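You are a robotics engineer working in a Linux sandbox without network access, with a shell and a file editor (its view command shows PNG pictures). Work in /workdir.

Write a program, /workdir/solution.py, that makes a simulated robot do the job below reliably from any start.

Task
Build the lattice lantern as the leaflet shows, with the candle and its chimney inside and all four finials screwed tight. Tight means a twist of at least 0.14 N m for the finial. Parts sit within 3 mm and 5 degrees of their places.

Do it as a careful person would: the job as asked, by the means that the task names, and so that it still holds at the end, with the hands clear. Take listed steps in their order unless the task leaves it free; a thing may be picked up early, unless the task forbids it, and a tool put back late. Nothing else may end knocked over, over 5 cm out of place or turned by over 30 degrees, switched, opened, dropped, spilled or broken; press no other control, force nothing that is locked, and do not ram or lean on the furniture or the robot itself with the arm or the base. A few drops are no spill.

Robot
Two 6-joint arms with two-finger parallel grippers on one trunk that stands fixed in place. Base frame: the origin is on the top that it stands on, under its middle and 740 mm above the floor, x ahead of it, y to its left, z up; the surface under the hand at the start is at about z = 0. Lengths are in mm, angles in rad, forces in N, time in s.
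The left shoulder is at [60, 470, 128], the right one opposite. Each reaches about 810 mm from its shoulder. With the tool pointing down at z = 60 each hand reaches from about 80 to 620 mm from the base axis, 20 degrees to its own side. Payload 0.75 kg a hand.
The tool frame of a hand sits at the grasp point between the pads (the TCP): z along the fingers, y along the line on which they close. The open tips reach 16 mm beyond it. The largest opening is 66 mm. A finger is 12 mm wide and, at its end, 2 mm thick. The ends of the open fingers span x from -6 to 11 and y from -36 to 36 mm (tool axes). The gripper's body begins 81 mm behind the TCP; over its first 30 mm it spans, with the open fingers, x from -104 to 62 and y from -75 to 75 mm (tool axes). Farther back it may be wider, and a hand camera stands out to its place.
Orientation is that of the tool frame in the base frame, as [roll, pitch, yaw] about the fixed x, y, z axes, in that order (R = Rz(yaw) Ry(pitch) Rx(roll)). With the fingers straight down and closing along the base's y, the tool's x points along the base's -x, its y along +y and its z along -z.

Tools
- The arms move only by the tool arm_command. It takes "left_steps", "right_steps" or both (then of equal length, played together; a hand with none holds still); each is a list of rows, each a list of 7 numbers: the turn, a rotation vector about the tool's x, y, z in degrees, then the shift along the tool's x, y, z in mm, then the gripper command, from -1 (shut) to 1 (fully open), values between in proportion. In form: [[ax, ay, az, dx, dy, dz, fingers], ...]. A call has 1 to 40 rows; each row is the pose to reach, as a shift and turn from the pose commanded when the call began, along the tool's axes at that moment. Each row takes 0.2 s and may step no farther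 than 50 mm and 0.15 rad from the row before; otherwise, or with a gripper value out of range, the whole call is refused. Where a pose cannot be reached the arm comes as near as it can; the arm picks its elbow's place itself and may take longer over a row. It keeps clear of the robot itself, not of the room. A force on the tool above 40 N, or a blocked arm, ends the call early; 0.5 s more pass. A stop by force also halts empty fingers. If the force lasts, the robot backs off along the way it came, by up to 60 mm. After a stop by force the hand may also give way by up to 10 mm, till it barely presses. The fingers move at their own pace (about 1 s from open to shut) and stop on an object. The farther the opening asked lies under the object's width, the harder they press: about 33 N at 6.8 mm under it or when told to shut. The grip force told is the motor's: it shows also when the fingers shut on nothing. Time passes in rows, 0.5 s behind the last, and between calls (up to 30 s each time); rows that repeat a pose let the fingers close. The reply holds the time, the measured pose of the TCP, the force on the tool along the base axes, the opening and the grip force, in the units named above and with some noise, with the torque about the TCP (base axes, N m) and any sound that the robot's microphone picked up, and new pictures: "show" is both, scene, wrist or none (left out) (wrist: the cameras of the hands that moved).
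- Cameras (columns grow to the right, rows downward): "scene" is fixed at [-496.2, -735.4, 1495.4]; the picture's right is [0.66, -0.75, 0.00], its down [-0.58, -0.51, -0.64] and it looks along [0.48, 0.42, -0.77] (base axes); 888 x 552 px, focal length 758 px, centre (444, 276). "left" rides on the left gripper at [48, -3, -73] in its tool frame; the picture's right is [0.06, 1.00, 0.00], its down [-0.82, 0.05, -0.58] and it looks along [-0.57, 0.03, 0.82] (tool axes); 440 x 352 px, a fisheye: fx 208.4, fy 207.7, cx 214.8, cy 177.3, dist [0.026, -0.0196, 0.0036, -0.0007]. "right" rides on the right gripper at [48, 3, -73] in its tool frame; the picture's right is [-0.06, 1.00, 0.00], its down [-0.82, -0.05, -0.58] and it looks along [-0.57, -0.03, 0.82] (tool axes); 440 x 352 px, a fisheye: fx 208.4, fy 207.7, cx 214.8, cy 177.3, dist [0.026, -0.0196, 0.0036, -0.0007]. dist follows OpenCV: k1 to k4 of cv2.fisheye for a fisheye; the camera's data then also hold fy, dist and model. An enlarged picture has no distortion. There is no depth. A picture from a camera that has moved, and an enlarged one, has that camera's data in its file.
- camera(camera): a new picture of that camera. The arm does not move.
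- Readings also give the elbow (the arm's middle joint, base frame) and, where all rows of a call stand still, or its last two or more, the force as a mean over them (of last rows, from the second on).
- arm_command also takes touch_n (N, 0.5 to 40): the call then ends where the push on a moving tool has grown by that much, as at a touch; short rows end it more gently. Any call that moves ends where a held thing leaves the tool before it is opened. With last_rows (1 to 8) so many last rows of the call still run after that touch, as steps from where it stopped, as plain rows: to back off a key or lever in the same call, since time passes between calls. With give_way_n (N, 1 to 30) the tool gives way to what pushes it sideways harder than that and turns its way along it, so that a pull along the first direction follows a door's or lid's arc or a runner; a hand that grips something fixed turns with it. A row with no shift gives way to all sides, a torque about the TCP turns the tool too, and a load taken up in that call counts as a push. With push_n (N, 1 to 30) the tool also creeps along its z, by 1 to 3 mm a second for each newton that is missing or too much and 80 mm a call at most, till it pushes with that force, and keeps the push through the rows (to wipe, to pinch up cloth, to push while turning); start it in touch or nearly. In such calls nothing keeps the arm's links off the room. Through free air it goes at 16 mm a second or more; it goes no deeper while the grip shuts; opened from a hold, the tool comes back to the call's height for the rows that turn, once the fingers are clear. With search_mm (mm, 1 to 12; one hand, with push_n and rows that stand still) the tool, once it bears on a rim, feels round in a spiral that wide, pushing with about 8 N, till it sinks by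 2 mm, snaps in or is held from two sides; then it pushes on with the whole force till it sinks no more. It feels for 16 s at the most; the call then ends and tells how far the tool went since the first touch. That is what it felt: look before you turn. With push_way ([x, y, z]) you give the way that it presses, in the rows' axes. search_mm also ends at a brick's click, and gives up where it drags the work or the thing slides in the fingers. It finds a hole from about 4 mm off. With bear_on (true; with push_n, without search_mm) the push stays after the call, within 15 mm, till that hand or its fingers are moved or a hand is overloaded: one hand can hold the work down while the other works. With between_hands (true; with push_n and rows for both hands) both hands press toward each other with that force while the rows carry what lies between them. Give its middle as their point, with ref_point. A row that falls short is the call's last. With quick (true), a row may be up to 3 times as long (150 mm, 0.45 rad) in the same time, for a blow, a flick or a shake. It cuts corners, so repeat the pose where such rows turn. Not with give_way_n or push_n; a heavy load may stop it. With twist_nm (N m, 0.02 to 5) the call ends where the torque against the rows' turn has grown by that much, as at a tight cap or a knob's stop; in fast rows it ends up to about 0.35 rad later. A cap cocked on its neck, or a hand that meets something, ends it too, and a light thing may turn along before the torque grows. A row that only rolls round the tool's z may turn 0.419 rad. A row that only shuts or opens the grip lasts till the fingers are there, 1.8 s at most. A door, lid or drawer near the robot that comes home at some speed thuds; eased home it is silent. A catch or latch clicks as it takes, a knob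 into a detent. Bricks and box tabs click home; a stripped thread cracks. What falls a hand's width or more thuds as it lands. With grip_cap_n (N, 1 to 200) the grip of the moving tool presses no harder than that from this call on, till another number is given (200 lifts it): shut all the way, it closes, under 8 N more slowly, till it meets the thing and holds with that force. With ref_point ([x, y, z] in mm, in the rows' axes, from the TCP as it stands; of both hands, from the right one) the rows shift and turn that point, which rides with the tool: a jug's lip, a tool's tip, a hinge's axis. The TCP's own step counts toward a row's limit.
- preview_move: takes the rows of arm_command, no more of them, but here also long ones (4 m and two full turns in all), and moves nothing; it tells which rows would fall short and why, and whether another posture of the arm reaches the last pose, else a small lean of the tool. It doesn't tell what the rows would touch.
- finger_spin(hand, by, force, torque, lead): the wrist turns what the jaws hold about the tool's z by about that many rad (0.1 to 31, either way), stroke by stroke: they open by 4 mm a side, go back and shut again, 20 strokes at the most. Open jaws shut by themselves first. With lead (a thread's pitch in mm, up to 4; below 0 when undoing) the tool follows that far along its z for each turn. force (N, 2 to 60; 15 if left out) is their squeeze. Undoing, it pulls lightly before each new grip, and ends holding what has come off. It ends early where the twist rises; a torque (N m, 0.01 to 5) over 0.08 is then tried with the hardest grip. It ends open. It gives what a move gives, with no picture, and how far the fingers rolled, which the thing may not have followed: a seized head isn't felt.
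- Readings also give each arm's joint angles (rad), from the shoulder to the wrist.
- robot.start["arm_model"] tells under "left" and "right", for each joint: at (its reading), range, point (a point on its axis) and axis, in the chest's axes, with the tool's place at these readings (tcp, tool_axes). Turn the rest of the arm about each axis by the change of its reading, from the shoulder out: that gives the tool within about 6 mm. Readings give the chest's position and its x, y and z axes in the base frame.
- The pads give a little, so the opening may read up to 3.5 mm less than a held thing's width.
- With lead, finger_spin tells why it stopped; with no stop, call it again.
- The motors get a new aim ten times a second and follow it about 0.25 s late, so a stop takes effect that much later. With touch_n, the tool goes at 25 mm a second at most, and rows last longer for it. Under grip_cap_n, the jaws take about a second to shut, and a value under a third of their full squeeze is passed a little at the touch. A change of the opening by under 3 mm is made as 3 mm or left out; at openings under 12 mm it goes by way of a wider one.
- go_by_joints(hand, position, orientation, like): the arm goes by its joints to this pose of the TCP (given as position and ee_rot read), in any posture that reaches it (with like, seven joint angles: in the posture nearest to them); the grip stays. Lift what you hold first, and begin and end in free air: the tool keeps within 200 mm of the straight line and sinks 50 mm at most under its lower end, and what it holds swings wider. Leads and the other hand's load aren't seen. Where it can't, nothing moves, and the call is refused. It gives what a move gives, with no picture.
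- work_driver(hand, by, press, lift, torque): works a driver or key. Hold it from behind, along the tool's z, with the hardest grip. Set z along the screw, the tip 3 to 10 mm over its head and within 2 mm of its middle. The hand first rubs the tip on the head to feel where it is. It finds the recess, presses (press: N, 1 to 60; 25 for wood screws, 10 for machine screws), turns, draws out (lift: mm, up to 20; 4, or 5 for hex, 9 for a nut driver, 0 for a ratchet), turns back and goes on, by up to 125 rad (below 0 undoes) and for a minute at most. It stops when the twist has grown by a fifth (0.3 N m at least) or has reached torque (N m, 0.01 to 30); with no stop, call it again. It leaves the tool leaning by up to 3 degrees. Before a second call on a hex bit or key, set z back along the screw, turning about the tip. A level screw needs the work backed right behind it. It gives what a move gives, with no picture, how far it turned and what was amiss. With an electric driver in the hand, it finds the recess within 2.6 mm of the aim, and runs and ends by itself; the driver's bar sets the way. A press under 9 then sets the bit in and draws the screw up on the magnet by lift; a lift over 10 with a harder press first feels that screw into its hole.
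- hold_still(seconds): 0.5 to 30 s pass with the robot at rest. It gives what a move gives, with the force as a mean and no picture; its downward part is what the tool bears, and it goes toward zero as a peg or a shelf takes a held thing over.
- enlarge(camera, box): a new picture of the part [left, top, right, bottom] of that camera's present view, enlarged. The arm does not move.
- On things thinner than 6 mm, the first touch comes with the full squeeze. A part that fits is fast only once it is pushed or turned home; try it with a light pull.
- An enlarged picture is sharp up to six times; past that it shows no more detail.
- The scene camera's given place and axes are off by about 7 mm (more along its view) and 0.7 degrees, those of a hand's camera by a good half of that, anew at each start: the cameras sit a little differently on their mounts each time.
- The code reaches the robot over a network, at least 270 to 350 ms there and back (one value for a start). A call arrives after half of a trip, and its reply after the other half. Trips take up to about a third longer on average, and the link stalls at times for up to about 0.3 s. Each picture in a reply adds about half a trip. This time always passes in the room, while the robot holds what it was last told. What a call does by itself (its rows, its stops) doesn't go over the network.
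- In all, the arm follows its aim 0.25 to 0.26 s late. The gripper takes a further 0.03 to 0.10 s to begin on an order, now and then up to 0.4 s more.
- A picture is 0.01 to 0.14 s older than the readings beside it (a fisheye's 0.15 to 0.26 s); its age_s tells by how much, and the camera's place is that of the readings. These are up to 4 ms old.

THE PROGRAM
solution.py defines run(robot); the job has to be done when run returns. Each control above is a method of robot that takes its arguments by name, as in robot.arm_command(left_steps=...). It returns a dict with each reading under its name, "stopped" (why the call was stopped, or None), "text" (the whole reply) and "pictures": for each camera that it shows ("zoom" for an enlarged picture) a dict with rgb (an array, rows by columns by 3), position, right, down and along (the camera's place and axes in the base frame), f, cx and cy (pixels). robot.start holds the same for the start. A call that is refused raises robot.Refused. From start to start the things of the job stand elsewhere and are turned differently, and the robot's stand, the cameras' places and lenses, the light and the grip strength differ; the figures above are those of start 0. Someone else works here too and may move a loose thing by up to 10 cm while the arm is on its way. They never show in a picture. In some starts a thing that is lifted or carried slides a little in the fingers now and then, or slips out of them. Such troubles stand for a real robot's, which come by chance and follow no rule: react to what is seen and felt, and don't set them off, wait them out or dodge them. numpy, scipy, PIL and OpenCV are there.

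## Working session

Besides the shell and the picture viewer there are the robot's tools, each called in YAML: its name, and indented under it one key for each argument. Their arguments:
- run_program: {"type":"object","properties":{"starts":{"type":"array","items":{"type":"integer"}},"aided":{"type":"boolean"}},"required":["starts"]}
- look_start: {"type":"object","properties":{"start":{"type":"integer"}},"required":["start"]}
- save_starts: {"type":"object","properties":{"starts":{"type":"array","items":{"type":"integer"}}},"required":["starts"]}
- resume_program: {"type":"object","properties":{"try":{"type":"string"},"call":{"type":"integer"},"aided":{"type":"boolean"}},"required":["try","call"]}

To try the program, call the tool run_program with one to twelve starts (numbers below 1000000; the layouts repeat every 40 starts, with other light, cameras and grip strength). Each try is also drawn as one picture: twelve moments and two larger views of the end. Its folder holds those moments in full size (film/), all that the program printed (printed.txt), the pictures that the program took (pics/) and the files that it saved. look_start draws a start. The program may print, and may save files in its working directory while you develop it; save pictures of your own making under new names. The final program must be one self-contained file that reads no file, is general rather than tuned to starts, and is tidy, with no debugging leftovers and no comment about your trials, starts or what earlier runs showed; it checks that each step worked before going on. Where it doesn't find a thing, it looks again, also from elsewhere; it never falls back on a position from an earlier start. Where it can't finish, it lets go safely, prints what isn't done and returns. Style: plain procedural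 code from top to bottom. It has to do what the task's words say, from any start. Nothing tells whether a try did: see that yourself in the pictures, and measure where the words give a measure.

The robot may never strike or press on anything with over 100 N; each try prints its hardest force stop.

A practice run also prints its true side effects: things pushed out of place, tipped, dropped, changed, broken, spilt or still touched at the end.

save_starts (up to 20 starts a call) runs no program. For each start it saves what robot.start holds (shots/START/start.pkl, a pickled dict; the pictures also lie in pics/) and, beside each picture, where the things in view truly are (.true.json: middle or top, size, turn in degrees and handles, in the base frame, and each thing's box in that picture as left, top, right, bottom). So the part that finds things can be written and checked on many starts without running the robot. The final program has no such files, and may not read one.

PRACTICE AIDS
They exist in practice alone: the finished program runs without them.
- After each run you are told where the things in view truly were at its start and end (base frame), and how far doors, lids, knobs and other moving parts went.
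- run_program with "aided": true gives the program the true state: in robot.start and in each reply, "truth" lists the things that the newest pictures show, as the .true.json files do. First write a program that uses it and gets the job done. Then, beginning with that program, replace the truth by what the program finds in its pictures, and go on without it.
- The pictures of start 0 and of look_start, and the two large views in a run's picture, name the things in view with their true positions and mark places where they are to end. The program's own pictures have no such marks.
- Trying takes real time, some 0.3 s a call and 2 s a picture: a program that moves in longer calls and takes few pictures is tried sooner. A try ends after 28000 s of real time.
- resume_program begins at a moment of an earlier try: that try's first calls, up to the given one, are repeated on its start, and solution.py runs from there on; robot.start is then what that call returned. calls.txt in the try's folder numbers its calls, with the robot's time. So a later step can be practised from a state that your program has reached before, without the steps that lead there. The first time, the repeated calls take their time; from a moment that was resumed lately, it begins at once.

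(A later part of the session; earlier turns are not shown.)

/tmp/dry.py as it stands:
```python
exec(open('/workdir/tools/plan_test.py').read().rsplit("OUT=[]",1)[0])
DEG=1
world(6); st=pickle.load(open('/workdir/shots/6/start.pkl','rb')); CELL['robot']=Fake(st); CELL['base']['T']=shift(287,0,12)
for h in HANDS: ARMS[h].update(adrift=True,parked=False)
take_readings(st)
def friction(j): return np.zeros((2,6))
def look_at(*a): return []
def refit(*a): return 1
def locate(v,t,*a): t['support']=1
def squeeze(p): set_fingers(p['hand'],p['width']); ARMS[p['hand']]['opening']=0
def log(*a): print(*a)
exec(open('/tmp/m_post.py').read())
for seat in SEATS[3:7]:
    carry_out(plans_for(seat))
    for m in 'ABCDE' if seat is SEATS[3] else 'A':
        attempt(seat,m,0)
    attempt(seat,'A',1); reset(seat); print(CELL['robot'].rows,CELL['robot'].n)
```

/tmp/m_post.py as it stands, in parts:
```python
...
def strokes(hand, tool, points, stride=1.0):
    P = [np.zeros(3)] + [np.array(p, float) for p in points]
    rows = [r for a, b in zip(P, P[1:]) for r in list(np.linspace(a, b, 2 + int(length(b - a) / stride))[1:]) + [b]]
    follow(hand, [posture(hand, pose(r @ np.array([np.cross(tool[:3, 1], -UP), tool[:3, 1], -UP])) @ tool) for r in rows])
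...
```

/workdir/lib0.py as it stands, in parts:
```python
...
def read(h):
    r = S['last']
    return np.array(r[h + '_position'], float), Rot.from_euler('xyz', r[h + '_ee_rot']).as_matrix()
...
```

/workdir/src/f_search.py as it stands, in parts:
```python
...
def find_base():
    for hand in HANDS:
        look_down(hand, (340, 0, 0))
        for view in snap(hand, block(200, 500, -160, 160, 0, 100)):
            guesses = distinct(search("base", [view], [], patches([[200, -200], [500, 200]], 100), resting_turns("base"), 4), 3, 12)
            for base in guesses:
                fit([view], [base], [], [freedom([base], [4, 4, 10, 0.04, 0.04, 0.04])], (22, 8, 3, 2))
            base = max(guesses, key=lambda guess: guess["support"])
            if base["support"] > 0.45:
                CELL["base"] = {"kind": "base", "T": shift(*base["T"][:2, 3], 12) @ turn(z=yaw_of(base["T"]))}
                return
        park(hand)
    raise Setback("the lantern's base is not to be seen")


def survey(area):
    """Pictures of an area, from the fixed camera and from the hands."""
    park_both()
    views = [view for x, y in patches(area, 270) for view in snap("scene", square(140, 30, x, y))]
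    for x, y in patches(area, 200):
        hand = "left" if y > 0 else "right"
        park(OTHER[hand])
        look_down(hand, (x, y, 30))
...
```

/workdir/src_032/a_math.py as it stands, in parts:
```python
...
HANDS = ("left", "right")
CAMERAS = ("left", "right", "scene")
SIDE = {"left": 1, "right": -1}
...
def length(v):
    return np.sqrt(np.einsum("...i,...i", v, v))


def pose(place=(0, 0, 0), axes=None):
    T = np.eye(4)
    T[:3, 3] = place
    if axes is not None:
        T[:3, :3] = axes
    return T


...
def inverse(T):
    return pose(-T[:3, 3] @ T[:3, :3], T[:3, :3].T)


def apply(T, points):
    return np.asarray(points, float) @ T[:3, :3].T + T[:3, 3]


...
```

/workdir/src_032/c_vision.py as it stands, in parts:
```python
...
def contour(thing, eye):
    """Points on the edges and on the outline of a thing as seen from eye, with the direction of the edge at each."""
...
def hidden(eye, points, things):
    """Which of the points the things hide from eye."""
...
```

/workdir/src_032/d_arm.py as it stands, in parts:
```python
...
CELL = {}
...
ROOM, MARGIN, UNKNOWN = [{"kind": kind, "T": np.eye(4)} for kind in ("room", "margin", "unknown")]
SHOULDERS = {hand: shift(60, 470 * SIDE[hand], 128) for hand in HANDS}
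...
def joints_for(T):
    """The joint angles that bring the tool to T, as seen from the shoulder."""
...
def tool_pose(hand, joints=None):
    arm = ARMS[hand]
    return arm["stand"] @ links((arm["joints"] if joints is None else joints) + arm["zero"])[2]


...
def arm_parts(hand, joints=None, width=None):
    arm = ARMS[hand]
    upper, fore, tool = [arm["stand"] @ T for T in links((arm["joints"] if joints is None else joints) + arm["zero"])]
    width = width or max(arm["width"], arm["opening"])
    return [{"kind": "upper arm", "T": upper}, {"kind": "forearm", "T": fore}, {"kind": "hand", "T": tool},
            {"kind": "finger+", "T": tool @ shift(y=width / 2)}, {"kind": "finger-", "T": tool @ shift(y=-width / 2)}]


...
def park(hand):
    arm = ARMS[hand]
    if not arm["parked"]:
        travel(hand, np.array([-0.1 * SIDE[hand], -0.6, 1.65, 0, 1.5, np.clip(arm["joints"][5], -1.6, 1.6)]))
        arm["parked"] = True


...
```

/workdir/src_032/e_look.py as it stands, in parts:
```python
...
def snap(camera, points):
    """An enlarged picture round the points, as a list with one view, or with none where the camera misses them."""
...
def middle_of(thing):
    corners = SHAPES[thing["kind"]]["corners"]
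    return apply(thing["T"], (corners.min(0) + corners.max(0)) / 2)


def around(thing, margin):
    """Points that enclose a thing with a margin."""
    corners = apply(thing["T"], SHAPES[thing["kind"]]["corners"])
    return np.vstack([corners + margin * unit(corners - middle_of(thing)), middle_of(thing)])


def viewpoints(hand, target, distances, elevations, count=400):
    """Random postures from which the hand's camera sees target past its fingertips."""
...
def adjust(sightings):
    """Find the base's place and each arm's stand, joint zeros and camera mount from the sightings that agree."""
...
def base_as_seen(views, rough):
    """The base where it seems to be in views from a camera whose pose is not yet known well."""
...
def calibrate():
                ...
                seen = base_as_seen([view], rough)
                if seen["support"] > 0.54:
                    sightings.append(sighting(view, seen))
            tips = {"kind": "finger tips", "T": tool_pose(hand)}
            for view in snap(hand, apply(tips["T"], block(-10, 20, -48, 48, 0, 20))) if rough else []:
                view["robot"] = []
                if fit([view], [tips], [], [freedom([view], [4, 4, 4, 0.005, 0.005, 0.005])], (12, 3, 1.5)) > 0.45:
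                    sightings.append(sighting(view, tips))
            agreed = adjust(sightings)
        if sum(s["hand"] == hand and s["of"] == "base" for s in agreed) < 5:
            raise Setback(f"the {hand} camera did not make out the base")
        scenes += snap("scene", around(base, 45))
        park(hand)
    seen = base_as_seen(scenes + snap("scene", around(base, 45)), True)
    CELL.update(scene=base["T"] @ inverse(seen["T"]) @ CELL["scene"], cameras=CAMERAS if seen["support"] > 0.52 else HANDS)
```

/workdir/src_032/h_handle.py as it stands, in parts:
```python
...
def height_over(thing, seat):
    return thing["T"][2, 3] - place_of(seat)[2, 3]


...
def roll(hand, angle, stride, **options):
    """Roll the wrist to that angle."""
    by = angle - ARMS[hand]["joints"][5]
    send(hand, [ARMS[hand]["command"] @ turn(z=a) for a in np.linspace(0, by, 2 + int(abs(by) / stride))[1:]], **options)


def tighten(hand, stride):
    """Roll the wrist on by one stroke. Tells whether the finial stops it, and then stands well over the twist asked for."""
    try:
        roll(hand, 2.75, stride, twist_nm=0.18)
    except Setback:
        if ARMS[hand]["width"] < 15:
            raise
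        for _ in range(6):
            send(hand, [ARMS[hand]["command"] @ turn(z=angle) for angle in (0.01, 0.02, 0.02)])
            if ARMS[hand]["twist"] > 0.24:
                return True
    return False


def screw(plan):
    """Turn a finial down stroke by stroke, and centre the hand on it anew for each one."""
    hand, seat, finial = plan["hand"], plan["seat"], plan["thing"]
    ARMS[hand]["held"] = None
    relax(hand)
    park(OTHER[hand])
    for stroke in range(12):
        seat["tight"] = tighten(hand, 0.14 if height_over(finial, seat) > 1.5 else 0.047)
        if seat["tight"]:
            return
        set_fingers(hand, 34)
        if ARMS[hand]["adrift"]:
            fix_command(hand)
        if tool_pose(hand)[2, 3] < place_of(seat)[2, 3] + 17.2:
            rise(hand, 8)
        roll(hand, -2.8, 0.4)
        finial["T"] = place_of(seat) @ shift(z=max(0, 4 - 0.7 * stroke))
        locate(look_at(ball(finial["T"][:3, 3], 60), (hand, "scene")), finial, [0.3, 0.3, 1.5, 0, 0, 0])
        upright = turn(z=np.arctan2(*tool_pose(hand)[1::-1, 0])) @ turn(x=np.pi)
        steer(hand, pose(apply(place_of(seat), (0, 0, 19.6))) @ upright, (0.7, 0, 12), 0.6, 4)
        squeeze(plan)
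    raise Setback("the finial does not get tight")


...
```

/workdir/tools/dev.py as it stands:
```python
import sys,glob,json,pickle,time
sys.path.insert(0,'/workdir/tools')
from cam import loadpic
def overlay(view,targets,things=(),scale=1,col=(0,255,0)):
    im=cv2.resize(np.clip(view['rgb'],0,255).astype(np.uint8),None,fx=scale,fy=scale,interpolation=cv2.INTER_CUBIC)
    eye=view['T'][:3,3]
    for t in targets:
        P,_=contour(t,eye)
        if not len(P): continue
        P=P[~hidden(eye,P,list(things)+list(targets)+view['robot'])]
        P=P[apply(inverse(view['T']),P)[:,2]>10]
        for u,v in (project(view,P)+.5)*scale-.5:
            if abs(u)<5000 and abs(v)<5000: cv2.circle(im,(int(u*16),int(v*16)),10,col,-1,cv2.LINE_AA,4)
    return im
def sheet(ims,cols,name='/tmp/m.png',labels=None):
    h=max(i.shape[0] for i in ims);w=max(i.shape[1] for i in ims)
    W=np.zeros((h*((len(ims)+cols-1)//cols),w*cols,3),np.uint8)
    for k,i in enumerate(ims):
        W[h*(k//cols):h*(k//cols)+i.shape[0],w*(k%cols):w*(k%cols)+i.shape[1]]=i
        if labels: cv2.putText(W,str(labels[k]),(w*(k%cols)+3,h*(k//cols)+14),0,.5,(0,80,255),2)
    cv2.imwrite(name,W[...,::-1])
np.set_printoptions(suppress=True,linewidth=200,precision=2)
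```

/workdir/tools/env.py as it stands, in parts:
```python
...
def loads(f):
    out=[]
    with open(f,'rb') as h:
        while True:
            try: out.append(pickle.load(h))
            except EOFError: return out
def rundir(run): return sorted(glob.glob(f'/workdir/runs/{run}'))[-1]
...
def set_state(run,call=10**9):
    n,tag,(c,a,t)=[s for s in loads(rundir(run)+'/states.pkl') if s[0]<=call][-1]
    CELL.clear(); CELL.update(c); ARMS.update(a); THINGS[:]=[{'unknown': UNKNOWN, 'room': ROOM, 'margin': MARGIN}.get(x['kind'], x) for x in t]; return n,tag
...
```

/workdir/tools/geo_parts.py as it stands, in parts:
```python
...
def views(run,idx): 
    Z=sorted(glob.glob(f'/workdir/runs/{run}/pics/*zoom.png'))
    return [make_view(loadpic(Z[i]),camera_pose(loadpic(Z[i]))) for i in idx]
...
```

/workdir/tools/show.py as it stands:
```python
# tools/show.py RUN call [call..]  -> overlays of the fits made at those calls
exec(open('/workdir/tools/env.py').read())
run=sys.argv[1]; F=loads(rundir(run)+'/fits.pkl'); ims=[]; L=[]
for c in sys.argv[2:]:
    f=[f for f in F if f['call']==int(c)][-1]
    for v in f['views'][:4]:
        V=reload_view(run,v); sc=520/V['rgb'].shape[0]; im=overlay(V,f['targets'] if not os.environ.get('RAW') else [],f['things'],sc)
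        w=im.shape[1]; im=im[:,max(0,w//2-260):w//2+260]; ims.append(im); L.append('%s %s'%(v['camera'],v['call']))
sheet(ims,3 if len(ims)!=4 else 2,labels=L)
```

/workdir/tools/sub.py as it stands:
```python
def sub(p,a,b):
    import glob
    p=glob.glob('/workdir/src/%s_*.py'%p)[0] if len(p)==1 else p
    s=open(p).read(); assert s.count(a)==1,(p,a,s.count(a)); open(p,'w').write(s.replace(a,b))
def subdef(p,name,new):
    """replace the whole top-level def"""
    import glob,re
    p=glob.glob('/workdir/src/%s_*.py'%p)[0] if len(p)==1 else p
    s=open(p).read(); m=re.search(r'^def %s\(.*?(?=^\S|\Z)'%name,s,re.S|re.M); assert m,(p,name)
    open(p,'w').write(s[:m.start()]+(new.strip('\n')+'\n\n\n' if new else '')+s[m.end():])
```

```bash
cd /workdir && cat > /tmp/tw.py <<'E'
exec(open('/workdir/tools/env.py').read())
run,hand,a,b=sys.argv[1],sys.argv[2],int(sys.argv[3]),int(sys.argv[4])
set_state(run,a)
for r in loads(rundir(run)+'/reads.pkl'):
    if a<=r['call']<=b:
        T=pose(r[hand+'_position'],Rotation.from_euler('xyz',r[hand+'_ee_rot']).as_matrix()); q=joints_for(inverse(SHOULDERS[hand])@T); W=tool_pose(hand,q)
        print(r['call'],'j6 %.2f'%q[5],'tw %.2f'%(-T[:3,2]@r[hand+'_wrist_torque']),'w',r[hand+'_width'],r[hand+'_grasp_force'],'tip',apply(W,(0,0,12)).round(1),'x',W[:2,0].round(2),'z',W[:2,2].round(3),'F',r[hand+'_ft_force'],str(r['stopped'])[:50])
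E
python3 /tmp/tw.py 032_start104 left 1040 1111; python3 tools/show.py 032_start104 1059 1079 1102
```

```text
1040 j6 -2.80 tw 0.02 w 33.6 0.0 tip [234.5  58.9 172.3] x [ 0.05 -1.  ] z [-0.01  0.02] F [-1.5, 4.0, -6.6] None
1041 j6 -2.80 tw 0.01 w 33.6 0.0 tip [234.7  58.3 174. ] x [ 0.04 -1.  ] z [-0.01  0.01] F [-2.3, 6.1, -7.6] None
1042 j6 -2.80 tw 0.01 w 19.5 22.9 tip [235.   58.3 174.2] x [ 0.04 -1.  ] z [-0.01  0.01] F [1.4, -1.6, -0.1] None
1043 j6 2.74 tw 0.05 w 19.5 23.1 tip [235.2  58.2 174.1] x [ 0.71 -0.71] z [-0.    0.01] F [3.0, -8.1, -0.3] None
1044 j6 2.75 tw 0.03 w 33.6 0.0 tip [235.2  58.2 174.1] x [ 0.7  -0.71] z [-0.    0.01] F [-0.2, 2.3, -4.4] None
1045 j6 -2.80 tw -0.03 w 33.6 0.0 tip [235.2  57.8 173.6] x [ 0.04 -1.  ] z [-0.    0.01] F [2.6, -4.6, -1.9] None
1048 j6 -2.80 tw -0.06 w 33.6 0.0 tip [235.2  57.9 173.5] x [ 0.05 -1.  ] z [-0.    0.01] F [6.0, -14.1, 3.9] None
1049 j6 -2.80 tw 0.01 w 33.6 0.1 tip [234.6  58.  172.9] x [ 0.05 -1.  ] z [-0.01  0.01] F [5.3, -13.7, 2.9] None
1050 j6 -2.80 tw 0.03 w 33.6 0.0 tip [234.2  59.1 171.1] x [ 0.05 -1.  ] z [-0.01  0.02] F [5.6, -15.1, 5.1] None
1051 j6 -2.79 tw 0.03 w 33.6 0.2 tip [234.   58.7 171.2] x [ 0.04 -1.  ] z [-0.01  0.02] F [3.5, -11.0, 1.9] None
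1052 j6 -2.79 tw 0.05 w 19.5 23.2 tip [234.7  58.9 171.1] x [ 0.04 -1.  ] z [-0.01  0.02] F [3.2, -10.4, 0.3] None
1053 j6 -0.92 tw 0.05 w 19.5 23.3 tip [235.4  58.9 170.9] x [-0.97  0.26] z [-0.01  0.01] F [-0.6, 5.8, -5.4] None
1054 j6 0.95 tw 0.05 w 19.5 22.8 tip [234.7  59.1 171.2] x [0.53 0.84] z [-0.01  0.02] F [-1.1, 2.9, -1.8] None
1055 j6 2.74 tw 0.05 w 19.5 22.4 tip [234.7  59.5 171.3] x [ 0.71 -0.7 ] z [-0.01  0.02] F [-4.0, 7.3, -5.0] None
1056 j6 2.75 tw -0.01 w 33.6 0.1 tip [234.6  59.3 171.4] x [ 0.7  -0.71] z [-0.01  0.02] F [-0.6, 0.2, -4.1] None
1057 j6 -2.79 tw 0.01 w 33.6 0.2 tip [235.1  59.2 172.2] x [ 0.04 -1.  ] z [-0.01  0.02] F [-2.1, 3.8, -5.8] None
1060 j6 -2.80 tw 0.05 w 19.5 22.6 tip [234.9  58.9 172.3] x [ 0.05 -1.  ] z [-0.01  0.01] F [6.1, -13.9, 3.6] None
1061 j6 -0.94 tw 0.02 w 19.5 23.6 tip [234.8  58.7 172.3] x [-0.97  0.23] z [-0.01  0.01] F [3.1, -8.1, -0.4] None
1062 j6 0.92 tw 0.04 w 19.5 23.4 tip [235.3  58.9 172.3] x [0.5  0.86] z [-0.01  0.01] F [1.3, -1.7, 0.1] None
1063 j6 1.97 tw -0.00 w 0.0 17.9 tip [238.   59.6 173.8] x [ 1.   -0.01] z [-0.01  0.01] F [3.6, -8.9, 5.8] stopped in row 23 (left hand): the held thing left
1064 j6 1.98 tw 0.03 w 0.0 17.9 tip [237.7  60.7 174.4] x [ 1.   -0.01] z [-0.01  0.02] F [-5.5, 14.4, -6.6] None
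1065 j6 1.98 tw 0.01 w 0.0 17.4 tip [237.7  60.7 174.7] x [ 1.   -0.01] z [-0.01  0.02] F [0.7, -1.5, -0.4] None
1066 j6 1.98 tw -0.01 w 29.1 0.0 tip [238.3  59.8 174.7] x [ 1.   -0.01] z [-0.01  0.02] F [3.0, -9.8, 2.9] None
1067 j6 1.98 tw -0.02 w 29.1 0.1 tip [238.6  58.9 220.7] x [ 1.   -0.01] z [-0.    0.01] F [-6.8, 15.5, -7.9] None
1068 j6 1.98 tw -0.04 w 29.1 0.0 tip [238.6  58.9 220.7] x [ 1.   -0.01] z [-0.    0.01] F [-7.1, 15.1, -8.5] None
1069 j6 1.98 tw 0.01 w 29.1 0.1 tip [238.6  58.9 220.7] x [ 1.   -0.01] z [-0.    0.01] F [-7.4, 15.6, -8.8] None
1076 j6 1.98 tw -0.01 w 29.1 0.0 tip [238.7  58.9 220.8] x [ 1.   -0.01] z [-0.    0.01] F [-7.2, 16.4, -7.3] None
1077 j6 0.08 tw -0.01 w 34.9 0.1 tip [221.6  59.6 219.1] x [-0.28  0.96] z [-0.01 -0.  ] F [6.9, -16.9, 7.5] None
1080 j6 0.08 tw -0.02 w 34.9 0.0 tip [223.   59.2 192.2] x [-0.28  0.96] z [ 0. -0.] F [6.2, -16.1, 5.1] None
1081 j6 0.08 tw -0.01 w 34.9 0.1 tip [223.9  60.  173.8] x [-0.28  0.96] z [ 0. -0.] F [4.0, -10.3, 5.1] None
1082 j6 0.08 tw -0.02 w 34.9 0.1 tip [223.8  60.3 173.4] x [-0.28  0.96] z [ 0. -0.] F [2.6, -5.4, 3.8] None
1083 j6 0.08 tw -0.01 w 34.9 0.1 tip [222.9  60.  171.9] x [-0.28  0.96] z [0. 0.] F [-4.4, 11.3, -4.1] None
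1084 j6 0.07 tw 0.06 w 20.5 23.5 tip [222.7  59.9 171.8] x [-0.29  0.96] z [-0.  0.] F [-3.5, 10.2, -0.2] None
1085 j6 0.07 tw 0.04 w 20.5 22.7 tip [222.6  60.  171.8] x [-0.29  0.96] z [-0.  0.] F [-0.9, 2.4, -0.1] None
1086 j6 1.04 tw -0.01 w 0.0 18.0 tip [226.5  62.2 172.3] x [0.62 0.78] z [0.   0.01] F [2.6, -7.1, 4.9] stopped in row 22 (left hand): the held thing left
1087 j6 1.04 tw 0.00 w 0.0 18.0 tip [226.   63.6 172.5] x [0.62 0.78] z [0.   0.02] F [-4.8, 14.5, -6.0] None
1088 j6 1.04 tw -0.00 w 0.0 18.6 tip [226.1  63.4 172.4] x [0.62 0.79] z [-0.    0.01] F [2.9, -9.2, 2.8] None
1089 j6 1.04 tw -0.02 w 29.1 0.2 tip [226.1  63.7 171.8] x [0.62 0.78] z [0.   0.02] F [-2.0, 7.1, -7.0] None
1090 j6 1.04 tw 0.00 w 29.1 0.0 tip [226.4  63.  219.6] x [0.62 0.78] z [0.   0.01] F [-5.7, 14.6, -6.6] None
1091 j6 1.04 tw -0.01 w 29.1 0.0 tip [226.5  62.5 220.2] x [0.62 0.78] z [0.   0.01] F [-3.8, 12.1, -4.7] None
1092 j6 1.04 tw -0.01 w 29.1 0.1 tip [226.5  62.5 220.2] x [0.62 0.78] z [0.   0.01] F [-4.2, 11.5, -5.3] None
1099 j6 1.04 tw -0.03 w 29.1 0.1 tip [226.5  62.5 220.2] x [0.62 0.78] z [0.   0.01] F [-4.3, 10.4, -5.3] None
1100 j6 -0.43 tw -0.08 w 34.9 0.0 tip [216.6  48.1 213.7] x [-0.7   0.71] z [-0.    0.01] F [5.6, -12.0, 6.2] None
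1103 j6 -0.43 tw -0.03 w 34.9 0.1 tip [216.8  49.9 191.2] x [-0.7   0.71] z [-0.  0.] F [7.2, -18.2, 6.6] None
1104 j6 -0.43 tw -0.00 w 34.9 0.2 tip [217.5  51.  173. ] x [-0.7   0.72] z [-0.    0.01] F [4.3, -12.1, 4.5] None
1105 j6 -0.43 tw -0.00 w 34.9 0.0 tip [217.6  50.  172.8] x [-0.7   0.72] z [0. 0.] F [-0.7, 1.5, 1.9] None
1106 j6 -0.42 tw -0.09 w 20.2 23.2 tip [217.   50.  172.8] x [-0.69  0.72] z [-0.  0.] F [-2.7, 6.4, 0.4] None
1107 j6 -0.42 tw -0.13 w 20.2 23.3 tip [216.8  50.2 172.8] x [-0.69  0.72] z [-0.  0.] F [-4.6, 14.7, -12.1] None
1108 j6 -0.18 tw -0.03 w 19.8 23.6 tip [216.5  50.4 172.9] x [-0.5   0.87] z [-0.    0.01] F [3.6, -8.9, 4.5] stopped in row 7 (left hand): the torque grew by t
1109 j6 -0.18 tw 0.24 w 19.8 22.9 tip [216.5  50.3 172.9] x [-0.5   0.87] z [-0.  0.] F [2.9, -10.3, 7.9] None
1110 j6 -0.17 tw 0.28 w 19.8 22.7 tip [216.6  50.4 172.8] x [-0.49  0.87] z [-0.    0.01] F [4.2, -10.0, 8.9] None
1111 j6 -0.17 tw -0.04 w 19.8 22.5 tip [216.6  50.3 172.8] x [-0.49  0.87] z [-0.  0.] F [1.4, -3.6, -2.4] None
```

View /tmp/m.png

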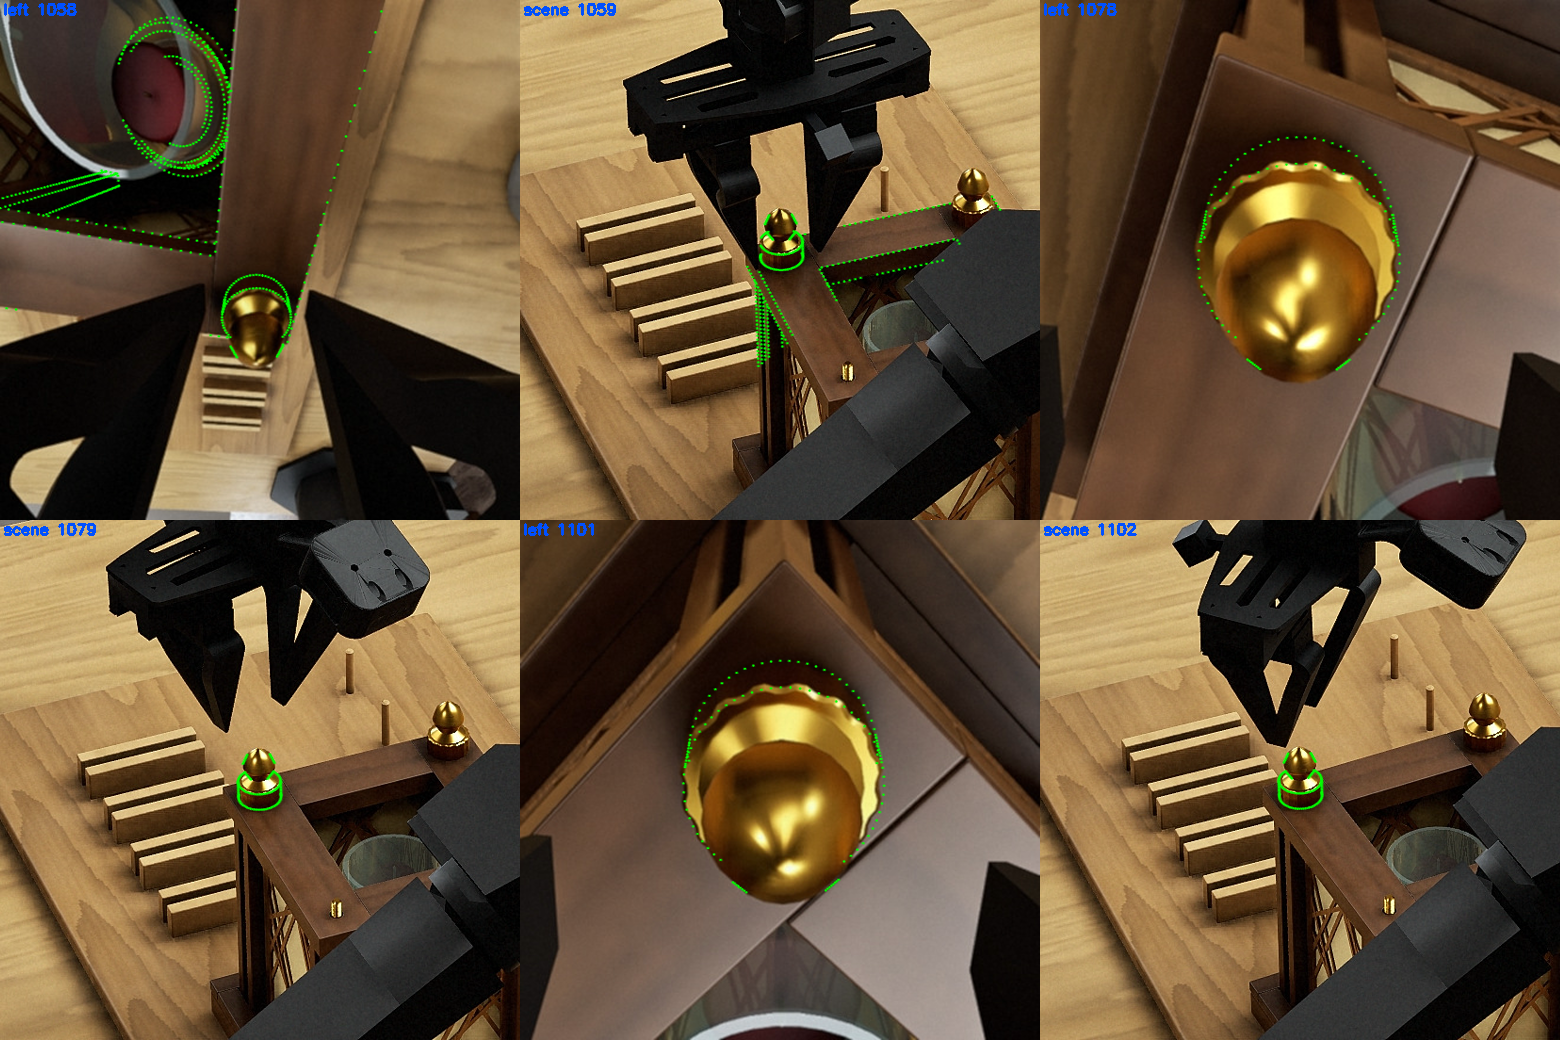

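```bash
cd /workdir && cat > /tmp/sc.py <<'E'
exec(open('/workdir/tools/env.py').read())
for d in sorted(glob.glob('/workdir/runs/0[23]*')):
    r=os.path.basename(d)
    if int(r[:3])<28 or not os.path.exists(d+'/states.pkl'): continue
    n,tag=set_state(r,60)
    eye=CELL['scene'][:3,3]; P=contour(CELL['base'],eye)[0]; P=P[~hidden(eye,P,[CELL['base']])]
    V=[v for v in loads(d+'/views.pkl') if 6<v['call']<=n and v['range']>200]
    sh=[int(100*hidden(eye,P,v['robot']+[ROOM]).mean()) for v in V if v['camera']!='scene']
    used=[int(100*hidden(eye,P,v['robot']+[ROOM]).mean()) for v in V if v['camera']=='scene']
    if min(used)>15:
        hand='left' if eye[1]>0 else 'right'
        ch=[int(100*hidden(eye,P,arm_parts(hand,j)+[ROOM]).mean()) for j in viewpoints(hand,middle_of(CELL['base']),(280,380),(0.8,1.5),1500)]
        pk=[int(100*hidden(eye,P,arm_parts(hand,np.array([j0*SIDE[hand],j1,j2,0,1.5,0]))+[ROOM]).mean()) for j0,j1,j2 in ((-0.1,-0.6,1.65),(-1.0,-0.6,1.65),(1.0,-0.6,1.65),(-0.1,0,1.0),(-0.9,0,1.0),(0.9,0,1.0))]
        print(r,eye.round(),'used',used,'cal',sorted(sh)[:4],'choices',np.percentile(ch,[0,5,50]),'park',pk)
E
python3 /tmp/sc.py
```

```text
029_start64 [-129. -724.  513.] used [48, 84, 53] cal [24, 46, 48, 48] choices [27.   34.35 77.  ] park [47, 100, 10, 77, 78, 70]
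029_start68 [-238. -860. 1019.] used [31, 62, 33] cal [1, 12, 30, 31] choices [ 0.    6.45 50.  ] park [31, 68, 27, 1, 55, 0]
029_start72 [ -315. -1101.  1310.] used [33, 45, 32] cal [4, 8, 33, 33] choices [ 0.   9.  44.5] park [30, 74, 12, 4, 74, 0]
029_start75 [-321. 1164. 1223.] used [58, 67, 67] cal [13, 23, 33, 40] choices [ 0.   10.15 52.  ] park [65, 83, 33, 22, 69, 0]
030_start100 [-347. -886.  913.] used [49, 45, 48] cal [0, 0, 18, 33] choices [ 0.  0. 27.] park [44, 18, 86, 10, 19, 0]
030_start115 [-246. -865. 1076.] used [44, 38, 41] cal [0, 10, 28, 34] choices [ 0.  5. 46.] park [37, 83, 15, 5, 76, 0]
030_start76 [-126.   10.  982.] used [42, 43, 42] cal [42, 42, 42, 42] choices [42. 42. 42.] park [42, 42, 42, 42, 42, 42]
030_start77 [-165. -831. 1017.] used [26, 47, 28] cal [1, 11, 24, 26] choices [ 0.  2. 51.] park [25, 84, 7, 0, 76, 0]
030_start79 [ -161. -1261.  1165.] used [73, 33, 84] cal [22, 28, 33, 43] choices [ 0.   3.  47.5] park [73, 33, 80, 80, 56, 27]
031_start14 [ -713. -1334.  1583.] used [45, 21, 46] cal [7, 21, 24, 44] choices [ 1.  14.  55.5] park [43, 70, 47, 16, 64, 2]
032_start104 [ -375. -1568.  1486.] used [81, 39, 81] cal [22, 32, 39, 55] choices [ 0.   19.45 58.  ] park [79, 55, 71, 64, 73, 22]
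032_start109 [ -506. -1164.  1217.] used [82, 74, 80] cal [4, 19, 49, 69] choices [ 4.  26.6 69. ] park [78, 78, 82, 42, 76, 21]
032_start154 [-274. -818. 1035.] used [31, 47, 24] cal [0, 2, 4, 31] choices [ 0.   2.  48.5] park [21, 77, 18, 0, 62, 0]
032_start82 [ -373. -1194.  1154.] used [88, 77, 89] cal [23, 38, 63, 73] choices [17. 33. 70.] park [87, 75, 85, 46, 78, 27]
```

```bash
cd /workdir && cat > /tmp/ed.py <<'E'
exec(open('/workdir/tools/sub.py').read())
sub('e','''            agreed = adjust(sightings)
''','''            agreed = adjust(sightings)
            scenes += snap("scene", around(base, 45))
''')
sub('e','''        scenes += snap("scene", around(base, 45))
        park(hand)
    seen = base_as_seen(scenes + snap("scene", around(base, 45)), True)
    CELL.update(scene=base["T"] @ inverse(seen["T"]) @ CELL["scene"], cameras=CAMERAS if seen["support"] > 0.52 else HANDS)
''','''        park(hand)
    calibrate_scene(scenes)


def calibrate_scene(views):
    """Place the fixed camera by the views in which the arms hide the base least, or do without it where that fails."""
    base, eye = CELL["base"], CELL["scene"][:3, 3]
    seen = base_as_seen(sorted(views, key=lambda view: hidden(eye, contour(base, eye)[0], view["robot"]).sum())[:3], True)
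    T = base["T"] @ inverse(seen["T"]) @ CELL["scene"]
    CELL.update(scene=T, cameras=CAMERAS if seen["support"] > 0.58 and length(T[:3, 3] - eye) < 36 else HANDS)
''')
sub('h','''def tighten(hand, stride):''','''def tighten(hand, gently):''')
sub('h','''roll(hand, 2.75, stride, twist_nm=0.18)''','''roll(hand, 2.75, 0.047 if gently else 0.14, twist_nm=0.1 if gently else 0.16)''')
sub('h','''tighten(hand, 0.14 if height_over(finial, seat) > 1.5 else 0.047)''','''tighten(hand, height_over(finial, seat) < 1.5)''')
E
python3 /tmp/ed.py; grep -h " twist " runs/032*/dev.txt | awk '{print $3,$4,$5}' | sort | uniq -c;  grep -h " twist True" runs/032*/dev.txt runs/030*/dev.txt | head -90 | cut -d' ' -f4-12 | column -c 200; grep -c "STOPPED.*torque" runs/032*/dev.txt
```

```text
     48 False 0.047 3
    260 False 0.14 1
      1 True 0.047 2
     32 True 0.047 3
      9 True 0.047 4
      2 True 0.14 3
runs/032_start104/dev.txt:4
runs/032_start105/dev.txt:4
runs/032_start109/dev.txt:4
runs/032_start134/dev.txt:4
runs/032_start154/dev.txt:4
runs/032_start155/dev.txt:4
runs/032_start80/dev.txt:4
runs/032_start81/dev.txt:4
runs/032_start82/dev.txt:0
runs/032_start83/dev.txt:4
runs/032_start88/dev.txt:4
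runs/032_start89/dev.txt:4bash: column: command not found
```

```bash
cd /workdir && for d in runs/032*; do echo -n "$d: "; grep -h " twist True" $d/dev.txt | awk '{printf "%s %s %s j%s | ",$4,$5,$6,$8}'; grep "fingers.*33\]" $d/dev.txt | tail -1 | awk '{print $(NF-2)}'; done; cat tools/dry.py | head -70
```

```text
runs/032_start104: 0.047 4 0.30 j0.72 | 0.047 3 0.28 j-0.17 | 0.047 2 0.24 j-1.24 | 0.047 4 0.30 j-1.45 | 23.4
runs/032_start105: 0.047 4 0.26 j-1.27 | 0.047 3 0.26 j-1.76 | 0.047 3 0.30 j-1.14 | 0.047 3 0.25 j-1.32 | 25.3
runs/032_start109: 0.047 4 0.32 j0.53 | 0.047 3 0.29 j-1.13 | 0.047 3 0.35 j-1.23 | 0.047 3 0.28 j-1.18 | 33.1
runs/032_start134: 0.047 3 0.28 j-1.19 | 0.047 3 0.27 j-1.14 | 0.047 4 0.29 j-1.08 | 0.047 3 0.26 j-1.24 | 26.9
runs/032_start154: 0.047 3 0.26 j-1.25 | 0.047 3 0.32 j-1.08 | 0.047 3 0.25 j-1.32 | 0.047 3 0.34 j-1.15 | 29.0
runs/032_start155: 0.047 3 0.30 j-0.93 | 0.047 3 0.29 j-1.15 | 0.047 3 0.25 j-1.57 | 0.14 3 0.25 j-1.18 | 24.3
runs/032_start80: 0.047 4 0.27 j-1.69 | 0.047 3 0.29 j-1.26 | 0.047 3 0.29 j-1.29 | 0.047 3 0.27 j-0.59 | 33.1
runs/032_start81: 0.047 3 0.26 j-1.58 | 0.047 4 0.24 j-1.11 | 0.047 3 0.31 j-1.15 | 0.047 4 0.25 j-1.32 | 32.9
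runs/032_start82: 28.6
runs/032_start83: 0.047 3 0.28 j-1.15 | 0.047 3 0.28 j-1.32 | 0.047 4 0.26 j-1.35 | 0.047 3 0.25 j-1.23 | 22.7
runs/032_start88: 0.047 3 0.32 j-1.13 | 0.047 3 0.33 j-1.15 | 0.047 3 0.26 j-1.25 | 0.047 3 0.29 j-1.31 | 25.0
runs/032_start89: 0.047 3 0.28 j-1.17 | 0.14 3 0.25 j-1.62 | 0.047 3 0.28 j-1.16 | 0.047 3 0.24 j-0.92 | 25.1
# end-to-end dry run of solution.py: ideal arms, line drawings as pictures, injected faults. tools/dry.py START [fault rate]
import sys,os
exec(open('/workdir/tools/plan_test.py').read().rsplit("OUT=[]",1)[0])
s=int(sys.argv[1]); RATE=float(sys.argv[2]); world(s); TRUE=[t for t in THINGS if t['kind'] not in('room','margin')]
os.makedirs('/tmp/dry%d'%s,exist_ok=True); os.chdir('/tmp/dry%d'%s); os.system('rm -f *')
G={}; exec(compile(open('/workdir/solution.py').read(),'/workdir/solution.py','exec'),G); rnd=np.random.default_rng(s)
class Rob(Fake):
    held=None; strokes=0
    def enlarge(s,camera,box):
        T=camera_pose(s.start['pictures']['scene']) if camera=='scene' else s.T[camera]@G['ARMS'][camera]['given mount']
        L=s.start['pictures'][camera]; b=(np.reshape(box,(2,2))-(L['cx'],L['cy']))/L['f']; b=b if camera=='scene' else np.tan(b)
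        f=440/np.ptp(b,axis=0).max(); c=220-f*b.mean(0); p={'f':f,'cx':c[0],'cy':c[1],'rgb':np.full((440,440,3),120,np.uint8)}; v=make_view(p,T); im=np.zeros((440,440),np.float32)
        for t in TRUE:
            if not inside(v,project(v,middle_of(t)),-300) and t['kind'] not in('board','leaflet') or t['kind'] in('peg','holder'): continue
            if t['kind'] in TINTS: cv2.circle(p['rgb'],tuple(project(v,middle_of(t)).astype(int).tolist()),int(9*f/length(middle_of(t)-T[:3,3])),(190,60,60) if t['kind']=='candle' else (150,150,30),-1)
            for k in [t]+([dict(t,kind='wick')] if t['kind']=='candle' else []):
                P,W=contour(k,T[:3,3])
                if not len(P): continue
                m=~hidden(T[:3,3],P,TRUE)&(apply(inverse(T),P)[:,2]>20)&inside(v,project(v,P),-10); h=SHAPES[k['kind']]['spacing']*.6
                for a,b in zip(project(v,P[m]-h*W[m]),project(v,P[m]+h*W[m])):
                    n=unit(b-a)[::-1]*(1,-1)
                    for sg in(1,-1): cv2.line(p['rgb'],tuple(((a+sg*.8*n)*16).astype(int).tolist()),tuple(((b+sg*.8*n)*16).astype(int).tolist()),(120,120+60*sg,120+60*sg),1,cv2.LINE_AA,4)
        return {'pictures':{'zoom':p}}
    def arm_command(s,**k):
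        h='left' if 'left_steps' in k else 'right'; super().arm_command(**k); s.r['stopped']=None; s.r['clock']=s.rows*.1
        if s.held and s.held[0]==h:
            t=s.held[1]; t['T']=s.T[h]@s.held[2]
            if t['kind']=='base': t['T']=shift(*t['T'][:2,3],12)
            elif rnd.random()<RATE/2: s.held[2]=pose(PAD)@turn(y=rnd.normal()*.12)@pose(-PAD)@s.held[2]; print('slide')
            if s.r[h+'_width']>1:
                s.held=None; near=[x for x in G['SEATS'] if x['kind']==t['kind'] and length(difference(TRUE[0]['T']@x['T'],t['T'])[:2])<9]
                if near: t['T']=TRUE[0]['T']@near[0]['T']@shift(z=6*(t['kind']=='post' and rnd.random()<.3))
                elif t['kind']!='base':
                    l=lean_of(t['T']); want=np.radians(RESTS[t['kind']][int(l>1)][0]); ax=unit(np.cross(UP,t['T'][:3,2])); m=middle_of(t)
                    t['T']=pose(m)@turn(*ax*(want-l))@pose(-m)@t['T']; t['T']=shift(z=ground(m[None])[0]-apply(t['T'],SHAPES[t['kind']]['corners'])[:,2].min())@t['T']
        elif s.r[h+'_width']<1:
            plan=G['CELL']['under way']; kind=plan['thing']['kind'].replace('rod','base'); t=min([t for t in TRUE if t['kind']==kind],key=lambda t:length(middle_of(t)-middle_of(plan['thing'])))
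            s.held=[h,t,inverse(s.T[h])@t['T'],plan['width']]
        if abs(s.r[h+'_width']-25)<.01:
            for t in TRUE:
                if t['kind']=='post' and t['T'][2,3]>30: t['T'][2,3]=28
        if s.held: s.r[s.held[0]+'_width']=s.held[3]-1
        if 'twist_nm' in k:
            s.strokes+=1; s.r[h+'_wrist_torque']=[0,0,.3*(s.strokes%3==0)]
            if s.strokes%3==0: s.r['stopped']='the torque grew'
        elif rnd.random()<RATE: s.r['stopped']='fake stop'
        return s.r
G['friction']=lambda j: np.zeros((2,6))
G['run'](Rob(pickle.load(open('/workdir/shots/%d/start.pkl'%s,'rb'))))
```

```bash
cd /workdir && cat > /tmp/ed.py <<'E'
exec(open('/workdir/tools/sub.py').read())
sub('h','''tighten(hand, height_over(finial, seat) < 1.5)''','''tighten(hand, stroke > 5 or height_over(finial, seat) < 1.5)''')
import glob
for f in sorted(glob.glob('/workdir/src/*.py')):
    s=open(f).read().strip('\n'); open(f,'w').write(s+('\n' if f.endswith('i_job.py') else '\n\n\n'))
E
python3 /tmp/ed.py; tools/build.sh; awk 'length>120{c++} END{print c}' <(cat src/*.py); awk 'length>130' <(cat src/*.py); time python3 tools/dry.py 3 0 2>&1 | tail -5; grep -n "CAST base" /tmp/dry3/dev.txt | tail -3
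```

```text
20
            guesses = distinct(search("base", [view], [], patches([[200, -200], [500, 200]], 100), resting_turns("base"), 4), 3, 12)
The lantern is built and its finials are tight.
32:55 CAST base 0.82 -> 0.82 [ 0.  0. -0.  0.  0. -0.]
33:57 CAST base 0.81 -> 0.81 [-0. -0.  0. -0.  0. -0.]
34:57 CAST base 0.81 -> 0.81 [-0. -0.  0. -0.  0. -0.]
real	3m50.294s
user	3m49.367s
sys	0m0.892s
```

```bash
cd /workdir && rm -rf src_033 && cp -r src src_033
df -h /workdir | tail -1; du -sh runs
```

```text
/dev/vda        252G   15G   67G  19% /
13G	runs
```

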